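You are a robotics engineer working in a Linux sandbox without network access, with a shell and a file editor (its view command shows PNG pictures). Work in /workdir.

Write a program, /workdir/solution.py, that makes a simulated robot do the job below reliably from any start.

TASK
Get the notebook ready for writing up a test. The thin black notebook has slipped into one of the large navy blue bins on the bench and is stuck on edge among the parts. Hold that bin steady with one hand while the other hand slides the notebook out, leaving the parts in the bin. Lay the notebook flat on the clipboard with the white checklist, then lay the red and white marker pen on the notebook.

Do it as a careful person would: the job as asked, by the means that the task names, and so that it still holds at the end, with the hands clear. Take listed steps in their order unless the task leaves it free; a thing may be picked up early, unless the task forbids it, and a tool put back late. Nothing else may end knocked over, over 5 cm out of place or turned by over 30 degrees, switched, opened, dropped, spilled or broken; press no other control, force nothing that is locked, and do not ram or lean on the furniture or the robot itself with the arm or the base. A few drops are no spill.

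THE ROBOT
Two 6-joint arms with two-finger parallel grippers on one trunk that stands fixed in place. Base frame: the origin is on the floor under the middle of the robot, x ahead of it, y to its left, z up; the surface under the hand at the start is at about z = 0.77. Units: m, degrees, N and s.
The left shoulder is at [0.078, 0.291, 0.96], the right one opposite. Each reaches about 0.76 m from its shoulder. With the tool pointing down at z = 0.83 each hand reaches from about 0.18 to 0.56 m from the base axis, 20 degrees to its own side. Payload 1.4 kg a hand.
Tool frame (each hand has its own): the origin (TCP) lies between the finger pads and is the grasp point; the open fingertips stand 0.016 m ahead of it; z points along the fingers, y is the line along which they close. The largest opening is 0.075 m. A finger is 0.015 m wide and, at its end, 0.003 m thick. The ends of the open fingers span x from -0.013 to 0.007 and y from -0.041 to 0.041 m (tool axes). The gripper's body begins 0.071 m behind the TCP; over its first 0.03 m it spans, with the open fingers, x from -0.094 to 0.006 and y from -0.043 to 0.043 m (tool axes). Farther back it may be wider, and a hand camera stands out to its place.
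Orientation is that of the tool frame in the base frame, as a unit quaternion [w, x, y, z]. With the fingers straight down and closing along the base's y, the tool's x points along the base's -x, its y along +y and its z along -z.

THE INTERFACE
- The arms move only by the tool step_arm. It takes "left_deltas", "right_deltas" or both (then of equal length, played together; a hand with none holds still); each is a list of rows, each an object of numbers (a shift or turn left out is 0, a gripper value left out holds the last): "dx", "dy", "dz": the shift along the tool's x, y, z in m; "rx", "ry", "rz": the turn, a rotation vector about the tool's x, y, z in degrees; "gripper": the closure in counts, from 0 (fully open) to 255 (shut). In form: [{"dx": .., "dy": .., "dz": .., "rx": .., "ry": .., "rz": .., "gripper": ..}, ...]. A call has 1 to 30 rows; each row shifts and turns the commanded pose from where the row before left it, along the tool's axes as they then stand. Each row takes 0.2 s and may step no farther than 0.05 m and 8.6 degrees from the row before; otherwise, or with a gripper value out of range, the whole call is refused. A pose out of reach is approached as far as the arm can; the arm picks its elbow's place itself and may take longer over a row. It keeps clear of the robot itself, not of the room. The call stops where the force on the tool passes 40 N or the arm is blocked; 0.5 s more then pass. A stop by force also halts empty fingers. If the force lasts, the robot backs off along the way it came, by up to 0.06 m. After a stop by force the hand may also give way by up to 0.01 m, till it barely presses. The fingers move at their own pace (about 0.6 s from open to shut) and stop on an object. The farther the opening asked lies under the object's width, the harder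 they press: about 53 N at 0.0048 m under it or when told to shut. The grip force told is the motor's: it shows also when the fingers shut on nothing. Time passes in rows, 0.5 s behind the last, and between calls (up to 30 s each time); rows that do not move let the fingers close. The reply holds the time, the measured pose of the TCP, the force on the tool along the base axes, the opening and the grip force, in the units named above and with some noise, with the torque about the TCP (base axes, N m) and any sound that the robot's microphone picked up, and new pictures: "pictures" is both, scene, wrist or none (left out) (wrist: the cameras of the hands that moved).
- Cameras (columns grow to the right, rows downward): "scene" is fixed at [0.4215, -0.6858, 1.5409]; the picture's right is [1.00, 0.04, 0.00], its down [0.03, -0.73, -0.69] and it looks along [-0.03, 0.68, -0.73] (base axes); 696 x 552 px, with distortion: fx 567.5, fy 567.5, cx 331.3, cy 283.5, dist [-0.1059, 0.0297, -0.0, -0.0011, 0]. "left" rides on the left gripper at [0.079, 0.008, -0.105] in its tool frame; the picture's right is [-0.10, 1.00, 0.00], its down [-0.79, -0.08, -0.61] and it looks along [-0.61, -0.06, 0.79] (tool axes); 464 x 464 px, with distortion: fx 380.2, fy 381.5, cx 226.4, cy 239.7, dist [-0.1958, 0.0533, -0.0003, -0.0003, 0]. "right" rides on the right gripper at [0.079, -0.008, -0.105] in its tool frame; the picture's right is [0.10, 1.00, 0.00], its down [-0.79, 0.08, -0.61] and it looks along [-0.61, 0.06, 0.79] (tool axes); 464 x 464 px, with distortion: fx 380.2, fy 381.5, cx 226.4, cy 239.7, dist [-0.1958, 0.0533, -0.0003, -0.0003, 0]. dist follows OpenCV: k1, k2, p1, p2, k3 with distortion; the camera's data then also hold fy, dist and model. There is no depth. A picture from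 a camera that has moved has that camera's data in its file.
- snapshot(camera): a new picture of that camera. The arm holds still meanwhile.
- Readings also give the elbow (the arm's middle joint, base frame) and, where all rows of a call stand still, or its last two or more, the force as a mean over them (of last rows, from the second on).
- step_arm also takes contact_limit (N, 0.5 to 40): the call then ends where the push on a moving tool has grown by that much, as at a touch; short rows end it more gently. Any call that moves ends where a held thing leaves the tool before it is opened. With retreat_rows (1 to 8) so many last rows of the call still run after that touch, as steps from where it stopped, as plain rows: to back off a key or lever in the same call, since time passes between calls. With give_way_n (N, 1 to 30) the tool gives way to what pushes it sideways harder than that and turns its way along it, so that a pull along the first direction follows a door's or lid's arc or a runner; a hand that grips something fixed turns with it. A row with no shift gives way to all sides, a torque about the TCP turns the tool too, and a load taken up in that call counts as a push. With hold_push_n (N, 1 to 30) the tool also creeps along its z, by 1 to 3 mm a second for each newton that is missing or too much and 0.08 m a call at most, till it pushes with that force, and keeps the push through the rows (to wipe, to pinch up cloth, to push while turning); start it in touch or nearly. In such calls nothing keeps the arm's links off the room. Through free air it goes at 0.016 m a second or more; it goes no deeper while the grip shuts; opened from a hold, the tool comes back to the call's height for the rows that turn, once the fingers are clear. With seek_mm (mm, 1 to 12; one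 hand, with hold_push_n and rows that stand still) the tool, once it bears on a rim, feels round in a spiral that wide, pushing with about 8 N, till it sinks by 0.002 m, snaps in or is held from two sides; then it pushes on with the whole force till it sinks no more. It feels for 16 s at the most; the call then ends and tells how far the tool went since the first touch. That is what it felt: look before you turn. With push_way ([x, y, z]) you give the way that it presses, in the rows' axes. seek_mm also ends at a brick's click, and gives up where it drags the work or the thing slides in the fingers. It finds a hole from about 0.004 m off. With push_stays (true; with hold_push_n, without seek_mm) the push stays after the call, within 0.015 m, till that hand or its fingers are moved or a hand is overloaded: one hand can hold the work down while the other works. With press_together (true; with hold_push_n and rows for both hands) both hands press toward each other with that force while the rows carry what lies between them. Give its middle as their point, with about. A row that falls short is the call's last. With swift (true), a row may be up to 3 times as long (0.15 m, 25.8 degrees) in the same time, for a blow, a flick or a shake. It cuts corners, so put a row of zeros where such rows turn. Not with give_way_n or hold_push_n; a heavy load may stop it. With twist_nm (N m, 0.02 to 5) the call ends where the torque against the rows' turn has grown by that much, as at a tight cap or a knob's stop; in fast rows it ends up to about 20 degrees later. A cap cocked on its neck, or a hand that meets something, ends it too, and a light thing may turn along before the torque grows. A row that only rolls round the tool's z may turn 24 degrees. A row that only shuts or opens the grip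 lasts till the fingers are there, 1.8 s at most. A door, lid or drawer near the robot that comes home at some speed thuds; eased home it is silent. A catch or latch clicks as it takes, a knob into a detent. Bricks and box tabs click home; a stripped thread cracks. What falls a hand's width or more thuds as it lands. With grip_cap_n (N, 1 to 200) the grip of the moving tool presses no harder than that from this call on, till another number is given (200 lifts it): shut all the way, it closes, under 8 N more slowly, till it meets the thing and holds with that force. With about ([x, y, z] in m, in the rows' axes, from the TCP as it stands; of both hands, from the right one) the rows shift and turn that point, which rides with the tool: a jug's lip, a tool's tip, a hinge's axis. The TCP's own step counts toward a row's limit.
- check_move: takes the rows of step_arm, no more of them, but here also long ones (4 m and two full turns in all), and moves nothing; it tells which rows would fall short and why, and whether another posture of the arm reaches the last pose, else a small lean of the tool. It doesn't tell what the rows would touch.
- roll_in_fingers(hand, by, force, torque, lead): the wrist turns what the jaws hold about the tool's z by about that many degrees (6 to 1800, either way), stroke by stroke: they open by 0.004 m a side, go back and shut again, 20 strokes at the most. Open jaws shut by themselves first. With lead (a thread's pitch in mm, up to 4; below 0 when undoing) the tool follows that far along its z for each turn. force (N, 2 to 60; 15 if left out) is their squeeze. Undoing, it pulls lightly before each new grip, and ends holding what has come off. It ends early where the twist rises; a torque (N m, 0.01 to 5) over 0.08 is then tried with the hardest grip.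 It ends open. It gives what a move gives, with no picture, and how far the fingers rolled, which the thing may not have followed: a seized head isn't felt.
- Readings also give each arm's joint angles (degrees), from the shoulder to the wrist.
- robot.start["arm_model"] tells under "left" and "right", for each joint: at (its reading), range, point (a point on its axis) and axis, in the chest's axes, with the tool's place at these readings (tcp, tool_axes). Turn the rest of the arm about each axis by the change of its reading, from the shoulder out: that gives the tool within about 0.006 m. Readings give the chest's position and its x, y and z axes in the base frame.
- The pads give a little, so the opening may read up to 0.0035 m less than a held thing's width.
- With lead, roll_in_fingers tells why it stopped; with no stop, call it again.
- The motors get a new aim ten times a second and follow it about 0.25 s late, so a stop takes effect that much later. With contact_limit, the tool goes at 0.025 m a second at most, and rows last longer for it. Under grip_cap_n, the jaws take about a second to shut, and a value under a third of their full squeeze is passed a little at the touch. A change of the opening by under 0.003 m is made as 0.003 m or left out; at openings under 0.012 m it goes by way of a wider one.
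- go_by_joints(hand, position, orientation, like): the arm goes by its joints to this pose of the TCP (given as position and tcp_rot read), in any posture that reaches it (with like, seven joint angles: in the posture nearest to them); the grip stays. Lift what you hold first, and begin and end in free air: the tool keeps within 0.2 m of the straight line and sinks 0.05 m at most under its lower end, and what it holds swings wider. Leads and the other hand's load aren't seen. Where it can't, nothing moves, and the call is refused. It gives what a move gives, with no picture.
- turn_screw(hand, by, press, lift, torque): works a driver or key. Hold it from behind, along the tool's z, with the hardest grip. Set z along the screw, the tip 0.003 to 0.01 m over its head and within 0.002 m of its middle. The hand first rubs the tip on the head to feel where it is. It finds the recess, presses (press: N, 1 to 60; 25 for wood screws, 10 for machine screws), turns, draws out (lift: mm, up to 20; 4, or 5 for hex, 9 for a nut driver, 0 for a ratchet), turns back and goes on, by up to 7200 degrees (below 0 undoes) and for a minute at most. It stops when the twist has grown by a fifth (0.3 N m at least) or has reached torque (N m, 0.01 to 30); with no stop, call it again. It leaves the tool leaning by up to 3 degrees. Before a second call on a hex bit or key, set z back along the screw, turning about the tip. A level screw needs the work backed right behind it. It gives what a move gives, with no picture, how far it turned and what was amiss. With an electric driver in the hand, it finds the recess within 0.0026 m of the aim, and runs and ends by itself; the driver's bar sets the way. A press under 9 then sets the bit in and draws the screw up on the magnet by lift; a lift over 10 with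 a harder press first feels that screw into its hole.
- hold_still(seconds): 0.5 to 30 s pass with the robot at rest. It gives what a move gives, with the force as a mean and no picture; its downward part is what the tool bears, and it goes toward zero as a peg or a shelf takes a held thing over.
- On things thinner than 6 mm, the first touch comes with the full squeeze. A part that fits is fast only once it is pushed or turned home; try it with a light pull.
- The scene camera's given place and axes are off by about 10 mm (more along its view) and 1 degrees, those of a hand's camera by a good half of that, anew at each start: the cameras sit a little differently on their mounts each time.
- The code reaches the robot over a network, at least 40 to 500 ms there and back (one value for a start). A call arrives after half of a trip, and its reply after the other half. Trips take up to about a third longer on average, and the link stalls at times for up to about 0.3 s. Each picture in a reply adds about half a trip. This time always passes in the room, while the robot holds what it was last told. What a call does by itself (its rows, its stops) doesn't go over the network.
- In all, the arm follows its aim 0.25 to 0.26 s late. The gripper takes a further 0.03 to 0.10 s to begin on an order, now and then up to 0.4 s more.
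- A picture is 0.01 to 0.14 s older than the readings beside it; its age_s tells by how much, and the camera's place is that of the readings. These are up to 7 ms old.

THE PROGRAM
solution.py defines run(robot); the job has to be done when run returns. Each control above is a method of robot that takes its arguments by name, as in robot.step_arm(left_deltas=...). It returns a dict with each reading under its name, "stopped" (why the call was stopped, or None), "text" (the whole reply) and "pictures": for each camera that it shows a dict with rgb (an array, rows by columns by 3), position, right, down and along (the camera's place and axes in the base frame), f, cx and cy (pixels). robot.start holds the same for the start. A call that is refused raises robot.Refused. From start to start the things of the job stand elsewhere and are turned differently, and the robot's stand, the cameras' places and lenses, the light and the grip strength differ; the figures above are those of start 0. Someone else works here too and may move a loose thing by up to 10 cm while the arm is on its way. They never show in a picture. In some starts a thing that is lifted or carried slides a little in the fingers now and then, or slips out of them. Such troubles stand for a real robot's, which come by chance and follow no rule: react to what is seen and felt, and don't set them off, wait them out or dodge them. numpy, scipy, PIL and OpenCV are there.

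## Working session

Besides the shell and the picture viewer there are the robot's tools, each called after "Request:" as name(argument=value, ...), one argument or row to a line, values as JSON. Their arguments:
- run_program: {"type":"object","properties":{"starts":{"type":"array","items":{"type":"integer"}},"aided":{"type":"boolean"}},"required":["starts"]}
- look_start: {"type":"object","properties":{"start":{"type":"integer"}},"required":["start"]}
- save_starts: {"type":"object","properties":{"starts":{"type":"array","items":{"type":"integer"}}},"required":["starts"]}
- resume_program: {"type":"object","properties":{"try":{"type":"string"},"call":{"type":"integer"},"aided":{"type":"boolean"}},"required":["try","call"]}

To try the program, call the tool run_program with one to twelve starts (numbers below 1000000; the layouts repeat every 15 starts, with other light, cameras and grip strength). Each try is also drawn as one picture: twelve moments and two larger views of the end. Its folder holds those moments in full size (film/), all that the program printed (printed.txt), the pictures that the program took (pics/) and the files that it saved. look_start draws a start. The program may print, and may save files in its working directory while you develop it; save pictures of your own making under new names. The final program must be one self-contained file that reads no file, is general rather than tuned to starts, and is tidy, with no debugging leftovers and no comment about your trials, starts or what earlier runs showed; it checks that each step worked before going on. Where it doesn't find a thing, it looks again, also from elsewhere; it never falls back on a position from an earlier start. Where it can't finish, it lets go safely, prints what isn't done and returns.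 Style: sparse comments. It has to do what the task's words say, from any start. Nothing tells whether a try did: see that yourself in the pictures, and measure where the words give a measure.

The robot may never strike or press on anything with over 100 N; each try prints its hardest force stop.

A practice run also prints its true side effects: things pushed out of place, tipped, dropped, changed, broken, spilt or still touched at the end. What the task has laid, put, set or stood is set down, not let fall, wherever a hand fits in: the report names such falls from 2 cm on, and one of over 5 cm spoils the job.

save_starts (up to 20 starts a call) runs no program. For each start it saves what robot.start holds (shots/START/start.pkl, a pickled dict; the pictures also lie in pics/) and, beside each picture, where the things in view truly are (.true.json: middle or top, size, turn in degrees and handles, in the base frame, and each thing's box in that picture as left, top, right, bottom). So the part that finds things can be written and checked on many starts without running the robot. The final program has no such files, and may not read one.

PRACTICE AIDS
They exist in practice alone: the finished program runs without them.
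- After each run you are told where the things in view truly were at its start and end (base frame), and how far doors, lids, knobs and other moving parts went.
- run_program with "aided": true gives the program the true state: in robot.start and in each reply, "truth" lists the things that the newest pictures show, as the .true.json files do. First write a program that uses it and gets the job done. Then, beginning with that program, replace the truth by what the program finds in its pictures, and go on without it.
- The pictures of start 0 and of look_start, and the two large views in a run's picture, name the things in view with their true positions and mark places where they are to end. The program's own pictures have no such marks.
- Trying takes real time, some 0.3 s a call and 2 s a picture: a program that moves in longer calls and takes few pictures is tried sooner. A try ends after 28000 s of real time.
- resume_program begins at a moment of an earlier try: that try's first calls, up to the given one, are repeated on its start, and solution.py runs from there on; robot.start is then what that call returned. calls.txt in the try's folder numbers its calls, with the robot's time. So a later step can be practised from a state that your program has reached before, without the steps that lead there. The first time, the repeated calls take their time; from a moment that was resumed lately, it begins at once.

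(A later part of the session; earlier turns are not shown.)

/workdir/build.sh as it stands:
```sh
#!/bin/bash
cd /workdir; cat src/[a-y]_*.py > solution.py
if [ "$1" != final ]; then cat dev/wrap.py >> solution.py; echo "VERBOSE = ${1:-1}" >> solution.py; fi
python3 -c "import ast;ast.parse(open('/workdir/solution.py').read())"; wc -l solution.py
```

View /workdir/v/b.png

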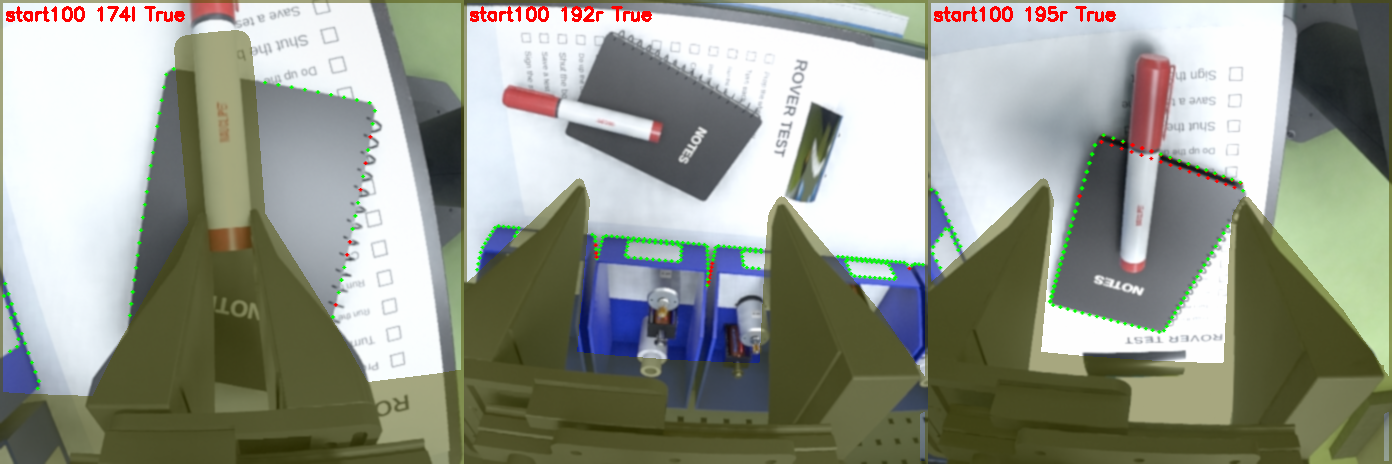

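```bash
cd /workdir; cat src/a_base.py
```

```text
"""Slides the notebook out of its bin while the other hand holds the bin, lays it on the clipboard and the marker on it.

The bins serve as landmarks: each picture is fitted to their edges, which tells where the camera, and so the hand, truly is.
"""
import copy
import itertools

import cv2
import numpy as np
from scipy.spatial import cKDTree
from scipy.spatial.transform import Rotation

TABLE = 0.77
PAPER, CLIP = TABLE + 0.0035, TABLE + 0.018
BIN_L, BIN_W, BIN_H, BIN_LIP, BIN_SLOPE, BIN_WALL = 0.2, 0.115, 0.1, 0.044, 0.038, 0.003
PART_H = 0.079
BOOK = np.array([0.098, 0.148, 0.011])
MARKER = np.array([0.135, 0.018, 0.018])
OPEN, TIP = 0.075, 0.016
UP = np.array([0.0, 0.0, 1.0])
DEG = np.pi / 180
NONE, NAVY, WHITE, BLACK, UNKNOWN = range(5)
RANDOM = np.random.default_rng(0)


class Trouble(Exception):
    """A step did not work."""


# ---------------------------------------------------------------- geometry

def unit(v):
    v = np.asarray(v, float)
    return v / np.linalg.norm(v, axis=-1, keepdims=True)


def turn(v):
    return Rotation.from_rotvec(v).as_matrix()


def rotvec(R):
    return Rotation.from_matrix(R).as_rotvec()


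def pose(p=(0, 0, 0), R=np.eye(3)):
    T = np.eye(4)
    T[:3, :3], T[:3, 3] = R, p
    return T


def inv(T):
    return pose(-T[:3, :3].T @ T[:3, 3], T[:3, :3].T)


def apply(T, P):
    return np.asarray(P, float) @ T[:3, :3].T + T[:3, 3]


def shifted(T, d):
    return pose(T[:3, 3] + d, T[:3, :3])


def nudge(T, d):
    """T shifted by d[:3] and turned about its own origin by d[3:], both in base axes."""
    return pose(T[:3, 3] + d[:3], turn(d[3:]) @ T[:3, :3])


def offset(T, T0):
    return np.r_[T[:3, 3] - T0[:3, 3], rotvec(T[:3, :3] @ T0[:3, :3].T)]


def lever(r):
    """Maps a nudge at one point to the same nudge at a point r away."""
    return np.block([[np.eye(3), np.cross(np.eye(3), -r)], [np.zeros((3, 3)), np.eye(3)]])


def apart(A, B):
    return np.linalg.norm(A[:3, 3] - B[:3, 3])


def spread(shift, angle):
    return np.diag(np.r_[np.broadcast_to(shift, 3), np.broadcast_to(angle, 3) * DEG] ** 2)


def direction(heading, pitch=0.0):
    return np.array([np.cos(heading) * np.cos(pitch), np.sin(heading) * np.cos(pitch), -np.sin(pitch)])


def heading_of(v):
    return np.arctan2(v[1], v[0])


def angle_about(axis, a, b):
    return np.arctan2(axis @ np.cross(a, b), a @ b - (a @ axis) * (b @ axis))


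def tool_pose(p, z, y):
    z = unit(z)
    y = unit(y - (y @ z) * z)
    return pose(p, np.c_[np.cross(y, z), y, z])


def backed(T, distance):
    return T @ pose((0, 0, -distance))


def flat_pose(x, y, heading, z):
    return pose((x, y, z), turn(heading * UP))


def grid(*axes):
    return np.stack(np.meshgrid(*axes, indexing='ij'), -1).reshape(-1, len(axes))


def box_points(lo, hi, spacing):
    return grid(*[np.linspace(a, b, int(np.ceil((b - a) / spacing)) + 1) for a, b in zip(lo, hi)])


def maximise(score, seeds, sigma, rounds=6, n=500, keep=12):
    """Random search that narrows in on the best seeds."""
    for k in range(rounds + 1):
        values = np.concatenate([score(seeds[i:i + 1000]) for i in range(0, len(seeds), 1000)])
        order = np.argsort(-values)[:keep]
        best, value = seeds[order], values[order[0]]
        seeds = np.vstack([best, best[RANDOM.integers(len(best), size=n)] + 0.62 ** k * sigma * RANDOM.normal(size=(n, len(sigma)))])
    return best[0], value


# ---------------------------------------------------------------- shapes

class Shape:
    """Flat convex faces, each with a colour, and points along their edges."""

    def __init__(self, faces, spacing):
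        self.faces, seen, points, tangents = [], set(), [], []
        for corners, colour in faces:
            f = np.array(corners, float)
            sides = np.roll(f, -1, 0) - f
            normal = np.cross(sides[0], sides[1])
            inward = np.cross(normal, sides)
            self.faces.append((f[0], normal, inward, (f * inward).sum(1), colour))
            for a, side in zip(f, sides):
                key, n = tuple(np.round(2 * a + side, 5)), int(np.linalg.norm(side) / spacing)
                if colour != UNKNOWN and key not in seen:
                    seen.add(key)
                    points += [a + side * (i + 0.5) / n for i in range(n)]
                    tangents += [unit(side)] * n
        self.points, self.tangents = np.array(points), np.array(tangents)


def box_faces(lo, hi, colour):
    return [([np.roll([end[k], (lo, hi)[i][(k + 1) % 3], (lo, hi)[j][(k + 2) % 3]], k)
              for i, j in ((0, 0), (1, 0), (1, 1), (0, 1))], colour) for k in range(3) for end in (lo, hi)]


def bin_shape():
    """Origin under the middle of the bin, x from its low front to its back."""
    l, w, t, foot = BIN_L / 2, BIN_W / 2, BIN_WALL, 0.003
    side = [(-l, foot), (l, foot), (l, BIN_H), (BIN_SLOPE - l, BIN_H), (-l, BIN_LIP)]
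    faces = [([(x, y, z) for x, z in side], NAVY) for y in (-w, t - w, w - t, w)]
    faces += [([(a[0], y, a[1]), (b[0], y, b[1]), (b[0], y + t, b[1]), (a[0], y + t, a[1])], NAVY)
              for y in (-w, w - t) for a, b in (side[2:4], side[3:5])]
    faces += box_faces((-l, -w, foot), (t - l, w, BIN_LIP), NAVY) + box_faces((l - t, -w, foot), (l, w, BIN_H), NAVY)
    faces.append(([(-l, -w, 0.004), (l, -w, 0.004), (l, w, 0.004), (-l, w, 0.004)], UNKNOWN))
    faces.append(([(-l - 5e-4, y, z) for y, z in ((-0.029, 0.008), (0.029, 0.008), (0.029, 0.035), (-0.029, 0.035))], WHITE))
    return Shape(faces, 0.006)


def book_shape():
    x, y, z = BOOK / 2
    pages = z - 0.0008
    return Shape(box_faces((-x, -y, pages), (x, y, z), BLACK) + box_faces((-x, -y, -z), (x, y, -pages), BLACK)
                 + box_faces((-x, -y, -pages), (x, y, pages), WHITE)[:4], 0.006)


BIN_SHAPE, BOOK_SHAPE = bin_shape(), book_shape()
BOOK_POINTS = box_points(-BOOK / 2, BOOK / 2, 0.015)
BALL = 0.045 * unit(grid(*[[-1, -0.4, 0.4, 1]] * 3))[::3]
# A finger's outline as the hand camera sees it, y counted from its pad.
FINGER = np.array([[-0.0533, 0, -0.05], [-0.016, 0, 0.006], [-0.004, 0, TIP], [0.0037, 0.002, TIP],
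                   [0.006, 0.006, -0.0165], [0.006, 0.018, -0.045]])


def hand_parts(width):
    """Points that fill the two fingers, the body, the wrist and the camera, in the tool frame."""
    sections = zip((TIP, 0.006, -0.005, -0.0165, -0.03, -0.045, -0.06), (0.002, 0.003, 0.0045, 0.006, 0.012, 0.018, 0.022))
    finger = np.vstack([box_points((min(-0.004, 0.85 * z - 0.02 * (z < TIP)), 0, z), (0.006, thick, z), 0.008)
                        for z, thick in sections]) + [0, width / 2, 0]
    return [finger, finger * [1, -1, 1], box_points((-0.094, -0.05, -0.1), (0.006, 0.05, -0.068), 0.02),
            box_points((-0.08, -0.033, -0.22), (-0.012, 0.033, -0.1), 0.025),
            box_points((-0.012, -0.014, -0.14), (0.112, 0.014, -0.108), 0.02)]


class Thing:
    """A shape at pose T; cov is how far it may be from there."""

    def __init__(self, shape, T, cov):
        self.shape, self.T, self.cov = shape, T, cov


def cast(things, origin, rays):
    """Depth and colour of what each ray meets first."""
    depth, colour = np.full(len(rays), 9.0), np.full(len(rays), NONE)
    for thing in things:
        o, d = apply(inv(thing.T), origin), rays @ thing.T[:3, :3]
        for corner, normal, inward, bounds, c in thing.shape.faces:
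            t = (corner - o) @ normal / (d @ normal + 1e-15)
            hit = ((o + d * t[:, None]) @ inward.T >= bounds).all(1) & (t > 0) & (t < depth)
            depth[hit], colour[hit] = t[hit], c
    return depth, colour


def bin_clearance(T, P, fill=BIN_H):
    """Rough distance of points from a bin that is filled to this height."""
    x, y, z = np.moveaxis(apply(inv(T), P), -1, 0)
    rise = unit([BIN_H - BIN_LIP, BIN_SLOPE])
    outside = np.maximum(np.abs(x) - BIN_L / 2, np.abs(y) - BIN_W / 2)
    hull = np.max([outside, z - BIN_H, rise[1] * (z - BIN_LIP) - rise[0] * (x + BIN_L / 2)], 0)
    return np.maximum(hull, np.minimum(-outside - BIN_WALL, z - fill))


def trunk_clearance(P):
    """Distance of points from the beam that carries the arms and from the shoulders on it."""
    shoulders = np.hypot(P[:, 0] - 0.06, np.abs(P[:, 1]) - 0.3) - 0.06
    return np.minimum(np.maximum(P[:, 0] - 0.148, P[:, 2] - 0.868), np.minimum(shoulders, P[:, 0] - 0.03))


def book_clearance(T, P):
    return (np.abs(apply(inv(T), P)) - BOOK / 2).max(-1)


# ---------------------------------------------------------------- pictures

def sample(image, uv):
    shape = uv.shape[:-1]
    flat = np.clip(uv.reshape(-1, 2), -5, 5000).astype(np.float32)
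    flat = np.vstack([flat, np.zeros((1024 - len(flat) % 1024, 2), np.float32)]).reshape(-1, 1024, 2)
    out = cv2.remap(image, flat, None, cv2.INTER_LINEAR)
    return out.reshape(-1, *image.shape[2:])[:int(np.prod(shape))].reshape(*shape, *image.shape[2:])


class View:
    """A picture with its camera's pose T, the doubt about it, and the pixels that the robot leaves free."""

    def __init__(self, pic):
        self.T = pose(pic['position'], turn(rotvec(np.c_[pic['right'], pic['down'], pic['along']])))
        self.cov = spread(0.012, 1.2)
        self.f = np.array([pic['f'], pic.get('fy', pic['f'])])
        self.c = np.array([pic['cx'], pic['cy']])
        self.dist = np.array(pic.get('dist', np.zeros(5)), float)
        self.rgb = cv2.GaussianBlur(pic['rgb'].astype(np.float32), (0, 0), 0.7)
        r, g, b = cv2.split(self.rgb)
        self.blue = np.clip((b - g - 0.7 * np.abs(g - r)) / (b + 15) / 0.6, 0, 1)
        self.navy = np.minimum(2 * self.blue, 1)
        self.red = np.clip((r - np.maximum(g, b) - np.abs(g - b)) / (r + 15) / 0.5, 0, 1)
        self.light = np.log(np.minimum(r, g) + 25)
        self.channels = np.dstack([self.light, self.navy, self.blue])
        self.free = np.zeros(r.shape, np.float32)
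        self.free[3:-3, 3:-3] = 1

    def pixel(self, Q):
        z = np.maximum(Q[..., 2], 1e-3)
        x, y = np.clip(Q[..., 0] / z, -1.2, 1.2), np.clip(Q[..., 1] / z, -1.2, 1.2)
        k1, k2, p1, p2, k3 = self.dist
        r2 = x * x + y * y
        k = 1 + r2 * (k1 + r2 * (k2 + r2 * k3))
        return self.c + self.f * np.stack([x * k + 2 * p1 * x * y + p2 * (r2 + 2 * x * x),
                                           y * k + 2 * p2 * x * y + p1 * (r2 + 2 * y * y)], -1)

    def project(self, P):
        return self.pixel(apply(inv(self.T), P))

    def rays(self, uv):
        uv = np.asarray(uv, float)
        q = np.concatenate([(uv - self.c) / self.f, np.ones_like(uv[..., :1])], -1)
        for _ in range(12):
            q[..., :2] += (uv - self.pixel(q)) / self.f
        return unit(q) @ self.T[:3, :3].T

    def on_level(self, uv, z):
        d = self.rays(uv)
        return self.T[:3, 3] + d * (z - self.T[2, 3]) / np.minimum(d[..., 2:], -1e-3)

    def sees(self, P):
        return sample(self.free, self.project(P)) > 0.99

    def block(self, P, margin):
        Q = apply(inv(self.T), P)
        Q = Q[(Q[:, 2] > 0.02) & (np.abs(Q[:, :2]).max(1) < 1.2 * Q[:, 2])]
        if len(Q):
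            hull = cv2.convexHull(self.pixel(Q).astype(np.int32))
            cv2.fillConvexPoly(self.free, hull, 0)
            cv2.polylines(self.free, [hull], True, 0, 2 * margin)

    def normals(self, P, tangents):
        return unit(self.project(P + 1e-3 * tangents) - self.project(P) + 1e-9)[:, ::-1] * [1, -1]

    def slopes(self, P, normals):
        """Pixels along the normals for each metre that the points move."""
        uv = self.project(P)
        return np.stack([((self.project(P + 1e-5 * e) - uv) * normals).sum(1) / 1e-5 for e in np.eye(3)], 1)

    def match(self, P, normals, channel, reach):
        """How far along each normal the picture's edge lies, and whether there is one."""
        steps = np.arange(-reach - 1.5, reach + 1.6, 0.5)
        at = self.project(P)[:, None] + steps[:, None] * normals[:, None]
        profile = sample(self.channels, at)[np.arange(len(P)), :, channel]
        free = sample(self.free, at) > 0.99
        rise = (profile[:, 4:] - profile[:, :-4]) * (free[:, 4:] & free[:, :-4])
        steps, i = steps[2:-2], np.arange(len(P))
        k = (np.minimum(rise, 0.5 + 0.1 * rise) * np.exp(-0.5 * (steps / reach) ** 2)).argmax(1)
        for _ in range(4):
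            k = np.clip(k, 1, len(steps) - 2)
            a, b, c = rise[i, k - 1], rise[i, k], rise[i, k + 1]
            peak, k = steps[k], k + np.argmax([a, b, c], 0) - 1
        return peak + np.clip(0.25 * (a - c) / (a - 2 * b + c - 1e-9), -0.5, 0.5), (b > 0.15) & (b >= a) & (b >= c)


def visible_edges(view, things):
    """Edge points that part two colours: owner, point, and the pixel normal along which which channel rises."""
    owner = np.concatenate([np.full(len(t.shape.points), i) for i, t in enumerate(things)])
    P = np.vstack([apply(t.T, t.shape.points) for t in things])
    D = np.vstack([t.shape.tangents @ t.T[:3, :3].T for t in things])
    keep = view.sees(P) & (np.linalg.norm(np.cross(unit(P - view.T[:3, 3]), D), axis=1) > 0.3)
    owner, P, normals = owner[keep], P[keep], view.normals(P[keep], D[keep])
    uv = view.project(P)
    depth, colour = cast(things, view.T[:3, 3], view.rays(np.vstack([uv + 0.2 * normals, uv - 0.2 * normals])))
    a, b = colour.reshape(2, -1)
    by_navy = (a == NAVY) | (b == NAVY)
    keep = (a != b) & (a != UNKNOWN) & (b != UNKNOWN) & (by_navy | (a == BLACK) | (b == BLACK))
    keep &= np.abs(depth.reshape(2, -1).min(0) - np.linalg.norm(P - view.T[:3, 3], axis=1)) < 0.004
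    normals = normals * np.where(np.where(by_navy, a == NAVY, b == BLACK), 1, -1)[:, None]
    channel = by_navy * np.where((a == BLACK) | (b == BLACK), 2, 1)
    return owner[keep], P[keep], normals[keep], channel[keep]


def robust_step(J, miss, found, reach, info, pull):
    d = np.zeros(J.shape[1])
    for _ in range(5):
        w = found / (1 + ((miss - J @ d) / (0.3 * reach)) ** 2) / 2.0 ** 2
        H = J.T @ (J * w[:, None]) + info
        d = np.linalg.solve(H, J.T @ (w * miss) - info @ pull)
    return d, H


def adjust(views, things, reaches=(8, 6, 4, 3, 2, 2), priors=None):
    """Fits cameras and things together to the pictures' edges; gives the doubt that remains about each."""
    nodes = views + things
    priors = priors or [n.T for n in nodes]
    info = np.zeros((6 * len(nodes), 6 * len(nodes)))
    for i, n in enumerate(nodes):
        info[6 * i:6 * i + 6, 6 * i:6 * i + 6] = np.linalg.inv(n.cov)
    centres = lambda owner: np.array([t.T[:3, 3] for t in things])[owner]
    for reach in reaches:
        rows = []
        for i, view in enumerate(views):
            owner, P, normals, channel = visible_edges(view, things)
            slope = view.slopes(P, normals)
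            J = np.zeros((len(P), len(nodes), 6))
            J[:, i] = -np.hstack([slope, np.cross(P - view.T[:3, 3], slope)])
            J[np.arange(len(P)), len(views) + owner] = np.hstack([slope, np.cross(P - centres(owner), slope)])
            rows.append((J.reshape(len(P), len(info)), *view.match(P, normals, channel, reach)))
        pull = np.concatenate([offset(n.T, T0) for n, T0 in zip(nodes, priors)])
        d, H = robust_step(*map(np.concatenate, zip(*rows)), reach, info, pull)
        for n, step in zip(nodes, d.reshape(-1, 6)):
            n.T = nudge(n.T, step)
    cov = np.linalg.inv(H)
    return [cov[6 * i:6 * i + 6, 6 * i:6 * i + 6] for i in range(len(nodes))]


def agreement(view, things, only=None):
    """The share of the expected edge points that the picture shows, and their number."""
    owner, P, normals, channel = visible_edges(view, things)
    miss, found = view.match(P, normals, channel, 3)
    good = (found & (np.abs(miss) < 2))[slice(None) if only is None else owner == things.index(only)]
    return good.sum() / max(len(good), 1), len(good)


def align(view, things):
    """Moves the camera, within its doubt, until the things' edges roughly fall on the picture's."""
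    _, P, normals, channel = visible_edges(view, things)
    pick = np.linspace(0, len(P) - 1, min(len(P), 250)).astype(int)
    weight = np.hstack([normals * (channel > 0)[:, None], normals * (channel == 0)[:, None]])[pick]
    fields = []
    for image in (view.navy, view.light):
        g = np.dstack(np.gradient(cv2.GaussianBlur(image, (0, 0), 1.5))[::-1])
        fields.append(cv2.GaussianBlur(g / (np.linalg.norm(g, axis=2, keepdims=True) + 0.03) * view.free[..., None], (0, 0), 2.5))
    fields, root = np.dstack(fields).astype(np.float32), np.linalg.cholesky(view.cov)

    def score(x):
        d = x @ root.T
        Q = (P[pick] - view.T[:3, 3] - d[:, None, :3]) @ (turn(d[:, 3:]) @ view.T[:3, :3])
        return (sample(fields, view.pixel(Q)) * weight).sum(2).mean(1) - 0.002 * (x ** 2).sum(1)

    seeds = np.vstack([np.zeros(6), 1.3 * RANDOM.normal(size=(3000, 6))])
    view.T = nudge(view.T, root @ maximise(score, seeds, np.full(6, 0.6))[0])


def fit_mount(view, mount, brightest):
    """The camera's place on the hand, from the outline of the open fingers; None if they do not stand out."""
    outline = [((a + (b - a) * (i + 0.5) / n + [0, OPEN / 2, 0]) * [1, side, 1], unit(b - a) * [side, 1, side])
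               for a, b, n in zip(FINGER, FINGER[1:], (14, 6, 3, 10, 10)) for side in (1, -1) for i in range(n)]
    P, D = map(np.array, zip(*outline))
    view = copy.copy(view)
    view.T, view.channels, view.free = mount, np.dstack([brightest / 100] * 3), np.ones_like(brightest)
    for reach in (45, 30, 20, 12, 6, 4, 2):
        normals = view.normals(P, D)
        slope = view.slopes(P, normals)
        miss, found = view.match(P, normals, 0, reach)
        J = -np.hstack([slope, np.cross(P - view.T[:3, 3], slope)])
        view.T = nudge(view.T, robust_step(J, miss, found, reach, np.linalg.inv(spread(0.005, 0.4)), offset(view.T, mount))[0])
    return view.T if np.mean(found & (np.abs(miss) < 1.5)) > 0.55 else None
```

```bash
cd /workdir; cat src/b_find.py
```

```text
# ---------------------------------------------------------------- finding things

class Plan:
    """The bench seen from straight above, at height z."""
    CORNER, CELL, SIZE = np.array([0.1, -0.6]), 0.0015, (800, 560)

    def __init__(self, view, z):
        cells = np.dstack(np.meshgrid(*map(np.arange, self.SIZE[::-1])))
        self.view, self.uv = view, view.project(np.dstack([self.place(cells), np.full(self.SIZE, z)]))
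        self.free = (self.of(view.free) > 0.99).astype(np.float32)

    def of(self, image):
        return sample(image, self.uv)

    def place(self, cells):
        return self.CORNER + self.CELL * np.asarray(cells)

    def layers(self, blur, *images):
        return cv2.GaussianBlur((np.dstack([*images, self.free]) * self.free[..., None]).astype(np.float32), (0, 0), blur)

    def under(self, layers, poses, points, least=0.6):
        """Each layer's mean under the visible points of a pattern, for many poses (x, y, heading); less if few are visible."""
        z = (poses[:, 0] + 1j * poses[:, 1])[:, None] + np.exp(1j * poses[:, 2:3]) * (points[:, 0] + 1j * points[:, 1])
        means = sample(layers, (np.dstack([z.real, z.imag]) - self.CORNER) / self.CELL).mean(1)
        return means[:, :-1] / np.maximum(means[:, -1:], least)

    def seeds(self, mask, anchor, n):
        """Random poses that put the pattern's anchor point on the mask."""
        cells = np.argwhere(mask)[:, ::-1]
        heading = RANDOM.uniform(-np.pi, np.pi, n)
        arm = np.exp(1j * heading) * complex(*anchor)
        return np.c_[self.place(cells[RANDOM.integers(len(cells), size=n)]) - np.c_[arm.real, arm.imag], heading]


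def disc(size):
    return cv2.getStructuringElement(cv2.MORPH_ELLIPSE, (size, size))


def frame(lo, hi, gap):
    """Points along a line that runs round a rectangle at this distance."""
    points = box_points(lo - gap, hi + gap, 0.007)
    return points[((points < lo - 0.99 * gap) | (points > hi + 0.99 * gap)).any(1)]


def find_row(view):
    """Middle, direction away from the robot, and length of the row of navy bins."""
    plan = Plan(view, TABLE + 0.06)
    blue = plan.of(view.blue) * plan.free
    mask = cv2.morphologyEx((blue > max(0.4, 0.72 * np.percentile(blue, 98))).astype(np.uint8), cv2.MORPH_OPEN, disc(5))
    n, labels, stats, _ = cv2.connectedComponentsWithStats(cv2.morphologyEx(mask, cv2.MORPH_CLOSE, disc(25)))
    if n < 2 or stats[1:, 4].max() * plan.CELL ** 2 < 0.01:
        return None
    points = plan.place(np.argwhere(labels == 1 + stats[1:, 4].argmax())[:, ::-1])
    middle, size, angle = cv2.minAreaRect(points.astype(np.float32))
    away = direction(angle * DEG + (np.pi / 2 if size[0] > size[1] else 0))
    return np.r_[middle, TABLE], away * np.sign(away[:2] @ middle), max(size)


def find_bins(view):
    """Likely poses of the navy bins whose white front label is wholly in view; a bin may come twice."""
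    for level in (0.35, 0.1):
        other = cv2.morphologyEx((view.navy < level).astype(np.uint8), cv2.MORPH_OPEN, disc(5))
        _, labels, stats, _ = cv2.connectedComponentsWithStats(other, connectivity=4)
        for k in np.flatnonzero((stats[:, 4] > 120) & (stats[:, 4] < 15000)):
            mask = (labels == k).astype(np.uint8)
            ring = cv2.dilate(mask, disc(7)) > mask
            contour = max(cv2.findContours(mask, cv2.RETR_EXTERNAL, cv2.CHAIN_APPROX_NONE)[0], key=len)
            if view.free[ring].min() < 1 or cv2.contourArea(contour) < 0.85 * cv2.contourArea(cv2.convexHull(contour)):
                continue
            outline = view.on_level(contour[:, 0], TABLE + 0.0215)
            middle, size, angle = cv2.minAreaRect(outline[:, :2].astype(np.float32))
            away = direction(angle * DEG + (np.pi / 2 if size[0] > size[1] else 0))
            facing = away[:2] @ unit(middle - view.T[:2, 3])
            lighter = np.median(view.light[mask > 0]) - np.median(view.light[ring])
            if 0.045 < max(size) < 0.085 and min(size) < 0.06 and lighter > 0.2 and abs(facing) > 0.4:
                away *= np.sign(facing)
                yield flat_pose(*(middle + away[:2] * BIN_L / 2), heading_of(away), TABLE)


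def book_evidence(view, R, centre, hidden):
    """How well white page edges and an outline against navy fit the picture, for many poses of the notebook."""
    def look(local):
        P = centre[:, None] + local @ np.swapaxes(R, 1, 2)
        uv = view.project(P)
        seen = (sample(view.free, uv) > 0.99) & (np.linalg.norm(P - view.T[:3, 3], axis=2) < sample(hidden, uv / 4) + 0.01)
        return (*np.moveaxis(sample(view.channels, uv), -1, 0), seen)

    eye = np.einsum('nij,ni->nj', R, view.T[:3, 3] - centre)
    face, total = np.sign(eye[:, None, 2:]) * UP * BOOK[2] / 2, np.zeros(len(R))
    for axis, side in itertools.product((0, 1), (1, -1)):
        line, out = np.zeros((round(BOOK[1 - axis] / 0.009), 3)), 0.005 * side * np.eye(3)[axis]
        line[:, axis], line[:, 1 - axis] = side * BOOK[axis] / 2, np.linspace(-0.47, 0.47, len(line)) * BOOK[1 - axis]
        (light, navy, _, seen), (above, *_), (below, *_) = (look(line + [0, 0, z]) for z in (0, 0.0075, -0.0075))
        ridge = np.clip(light - above, -0.3, 0.5) + np.clip(light - below, -0.3, 0.5) - 0.3 - navy
        shown = np.clip(4 * (side * eye[:, axis] - BOOK[axis] / 2) / np.linalg.norm(eye, axis=1), 0, 1)
        (_, _, outer, _), (_, _, inner, inside) = look(line + face + out), look(line + face - out)
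        total += (ridge * seen).sum(1) * shown + (np.clip(outer - inner, -0.3, 0.3) * inside).sum(1) * (1 - shown)
    _, _, blue, seen = look(box_points(-BOOK * [0.44, 0.46, 0], BOOK * [0.44, 0.46, 0], 0.022))
    return total - (np.clip(3 * blue - 1.5, 0, 1) * seen).sum(1) * np.sqrt(np.abs(unit(eye)[:, 2]))


def find_book_in(box, views, bins, tries=1):
    """The likeliest pose of a notebook that stands on this bin's floor, and the evidence for it."""
    hidden = []
    for view in views:
        h, w = view.free.shape
        depth, colour = cast(bins, view.T[:3, 3], view.rays(4 * grid(np.arange(h // 4), np.arange(w // 4))[:, ::-1]))
        hidden.append(depth.reshape(h // 4, w // 4).astype(np.float32))
    corners = grid(*np.c_[-BOOK, BOOK] / 2)

    def place(x):
        R = turn(x[:, 2:3] * UP) @ turn(x[:, 3:4] * [0, 1, 0]) @ turn(x[:, 4:5] * [1, 0, 0]) @ turn(-np.pi / 2 * UP)
        reach = corners @ np.swapaxes(R, 1, 2)
        centre = np.c_[x[:, :2], x[:, 5] + 0.004 - reach[..., 2].min(1)]
        return R, centre, centre[:, None] + reach

    def poking(x):
        P = place(x)[2]
        return np.maximum(np.abs(P[..., :2]) - [BIN_L / 2, BIN_W / 2], 0).sum(2).clip(0, np.maximum(
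            np.where(P[..., 0] < -BIN_L / 2, BIN_LIP, BIN_H) - P[..., 2], 0)).max(1) + np.abs(x[:, 5] - 0.008).clip(0.008) - 0.008

    def score(x):
        R, centre, _ = place(x)
        return sum(book_evidence(v, box.T[:3, :3] @ R, apply(box.T, centre), h) for v, h in zip(views, hidden)) - 1000 * poking(x)

    def search():
        seeds = RANDOM.uniform([-0.06, -0.05, -0.25, -1.2, -1.57, 0], [0.04, 0.05, 0.25, 1.2, 1.57, 0.012], (30000, 6))
        return maximise(score, seeds[poking(seeds) < 0.004][:5000], np.array([0.012, 0.006, 0.08, 0.12, 0.12, 0.004]), 7, 700, 20)

    x, value = max((search() for _ in range(tries)), key=lambda found: found[1])
    R, centre, _ = place(x[None])
    return box.T @ pose(centre[0], R[0]), value / len(views)


def find_flat_book(view):
    """Pose of a black notebook that lies on something light, or None."""
    plan = Plan(view, PAPER + BOOK[2])
    dark = np.clip((np.percentile(view.light, 90) - plan.of(view.light) - 0.7) / 0.25, -1, 1)
    red = plan.of(view.red)
    plain = 1 - np.maximum(np.clip(3 * plan.of(view.blue) - 1, 0, 1), red)
    maps = plan.layers(1.5, np.minimum(dark, 2 * plain - 1) * (1 - red), dark * plain)
    half = BOOK[:2] / 2
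    inside = box_points(0.005 - half, half - 0.005, 0.008)
    inside = inside[(np.abs(inside) > half - 0.016).any(1)]
    around = frame(-half, half, 0.008)
    core = cv2.erode((maps[..., 0] > 0.5).astype(np.uint8), disc(15))
    if not core.any():
        return None
    score = lambda x: plan.under(maps, x, inside)[:, 0] - plan.under(maps, x, around)[:, 1]
    x, value = maximise(score, plan.seeds(cv2.dilate(core, disc(41)), (0, 0), 12000), np.array([0.012, 0.012, 0.2]))
    T = flat_pose(*x, PAPER + BOOK[2] / 2)
    return T if value > 1.5 and view.sees(apply(T, BOOK_POINTS)).mean() > 0.8 else None


def find_held_book(view, T):
    """Pose of a notebook that is in the same plane as T, or None."""
    view, level = copy.copy(view), flat_pose(0.5, 0, 0, PAPER + BOOK[2] / 2) @ inv(T)
    view.T, view.free = level @ view.T, view.with_loads
    seen = find_flat_book(view)
    if seen is None:
        return None
    return max((inv(level) @ seen @ pose(R=turn(a * UP)) for a in (0, np.pi)), key=lambda P: P[:3, 0] @ T[:3, 0])


def find_clipboard(view):
    """Pose of the clipboard (y toward its clip) from the checklist's rows, its title and the clip, or None."""
    view, book = copy.deepcopy(view), find_flat_book(view)
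    if book is not None:
        view.block(apply(book, BOOK_POINTS), 6)
    plan = Plan(view, PAPER)
    light, white = plan.of(view.light), np.percentile(view.light, 90)
    ground = cv2.morphologyEx(light, cv2.MORPH_CLOSE, disc(7))
    paper = cv2.erode(((ground > white - 0.55) * plan.free * (plan.of(view.red) < 0.5)).astype(np.uint8), disc(5))
    ink = np.clip((ground - light - 0.03) / 0.08, 0, 1) * paper
    solid = np.clip((white - ground - 0.4) / 0.3, 0, 1)
    rows = 0.074 - 0.01555 * np.arange(14)
    text = grid([-0.085, -0.079, -0.067, -0.06, -0.053, -0.046, -0.039], rows)
    gaps = np.vstack([grid([-0.082, -0.067, -0.056, -0.045], rows - 0.0078), grid([-0.094, 0.015, 0.04, 0.07], rows)])
    title, clip = (np.array([-0.083, 0.098]), np.array([0.003, 0.104])), (np.array([-0.04, 0.125]), np.array([0.042, 0.144]))
    parts = ((text, [0.6, -0.1]), (gaps, [-0.6, -0.2]), (box_points(*title, 0.006), [0.4, -0.1]), (frame(*title, 0.008), [-0.4, -0.1]),
             (box_points(*clip, 0.01), [0, 0.3]), (frame(*clip, 0.013), [0, -0.3]))
    if ink.sum() < 150:
        return None

    def scorer(blur):
        maps = plan.layers(blur, ink, solid)
        return lambda x: sum(plan.under(maps, x, points, 0.4) @ weights for points, weights in parts)

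    seeds = np.vstack([plan.seeds(ink > 0.5, anchor, 4000) for anchor in ((-0.055, 0), np.mean(title, 0))])
    rough = maximise(scorer(2.5), seeds, np.array([0.012, 0.012, 0.12]))[0]
    shifts = np.arange(-6, 7)[:, None] * 0.01555 / 2 * np.r_[-np.sin(rough[2]), np.cos(rough[2]), 0]
    seeds = (rough + shifts[:, None] + RANDOM.normal(size=(1, 150, 3)) * [0.003, 0.003, 0.04]).reshape(-1, 3)
    x, value = maximise(scorer(0.8), seeds, np.array([0.002, 0.002, 0.02]), 4)
    return flat_pose(*x, PAPER) if value > 0.5 else None


def find_marker(view, level=TABLE):
    """Pose of the marker (x toward its cap) if it lies on this level, or None."""
    z = level + MARKER[2] / 2
    plan = Plan(view, z)
    red = plan.of(view.red) * plan.free
    pale = np.clip((plan.of(view.light) - np.percentile(view.light, 90) + 0.9) / 0.3, 0, 1)
    end = MARKER[0] / 2
    cap, tail = box_points((end - 0.044, -0.005), (end - 0.003, 0.005), 0.004), box_points((0.002 - end, -0.004), (0.008 - end, 0.004), 0.003)
    barrel = box_points((0.018 - end, -0.003), (end - 0.056, 0.003), 0.006)
    around = box_points((-end - 0.008, -0.016), (end + 0.008, 0.016), 0.004)
    around = around[(np.abs(around) > [end + 0.003, 0.013]).any(1)]
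    if (red > 0.7).sum() < 60:
        return None
    maps = plan.layers(1.5, red, pale)
    parts = ((cap, [1, 0]), (tail, [1, 0]), (barrel, [-1, 1]), (around, [-1, 0]))
    marks = lambda x: [plan.under(maps, x, points, 1) @ weights for points, weights in parts]
    x, _ = maximise(lambda x: np.dot([1.5, 1, 0.7, 3], marks(x)), plan.seeds(red > 0.7, (end - 0.024, 0), 6000), np.array([0.005, 0.005, 0.08]))
    return flat_pose(*x, z) if (np.ravel(marks(x[None])) > [0.6, 0.35, 0.45, -0.25]).all() else None
```

```bash
cd /workdir; ./build.sh final; grep -nE "open\(|pickle|VERBOSE|truth|import |#" solution.py | grep -v "hand.open\|taker.open\|def open"; tail -5 solution.py; md5sum solution.py
```

```text
1477 solution.py
5:import copy
6:import itertools
8:import cv2
9:import numpy as np
10:from scipy.spatial import cKDTree
11:from scipy.spatial.transform import Rotation
30:# ---------------------------------------------------------------- geometry
129:# ---------------------------------------------------------------- shapes
179:# A finger's outline as the hand camera sees it, y counted from its pad.
232:# ---------------------------------------------------------------- pictures
415:# ---------------------------------------------------------------- finding things
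631:# ---------------------------------------------------------------- arms
894:# ---------------------------------------------------------------- looking round
1092:# ---------------------------------------------------------------- the job
1117:    # -- out of the bin
1216:    # -- onto the clipboard
1289:    # -- the marker
1411:    # -- the whole
        print('Not done: ' + '; '.join(self.STEPS[self.stage:]) if self.STEPS[self.stage:] else 'Done.')


def run(robot):
    Job(robot).work()
dc5e293edb1b47f7ef9e8611c9cfe7fc  solution.py
```

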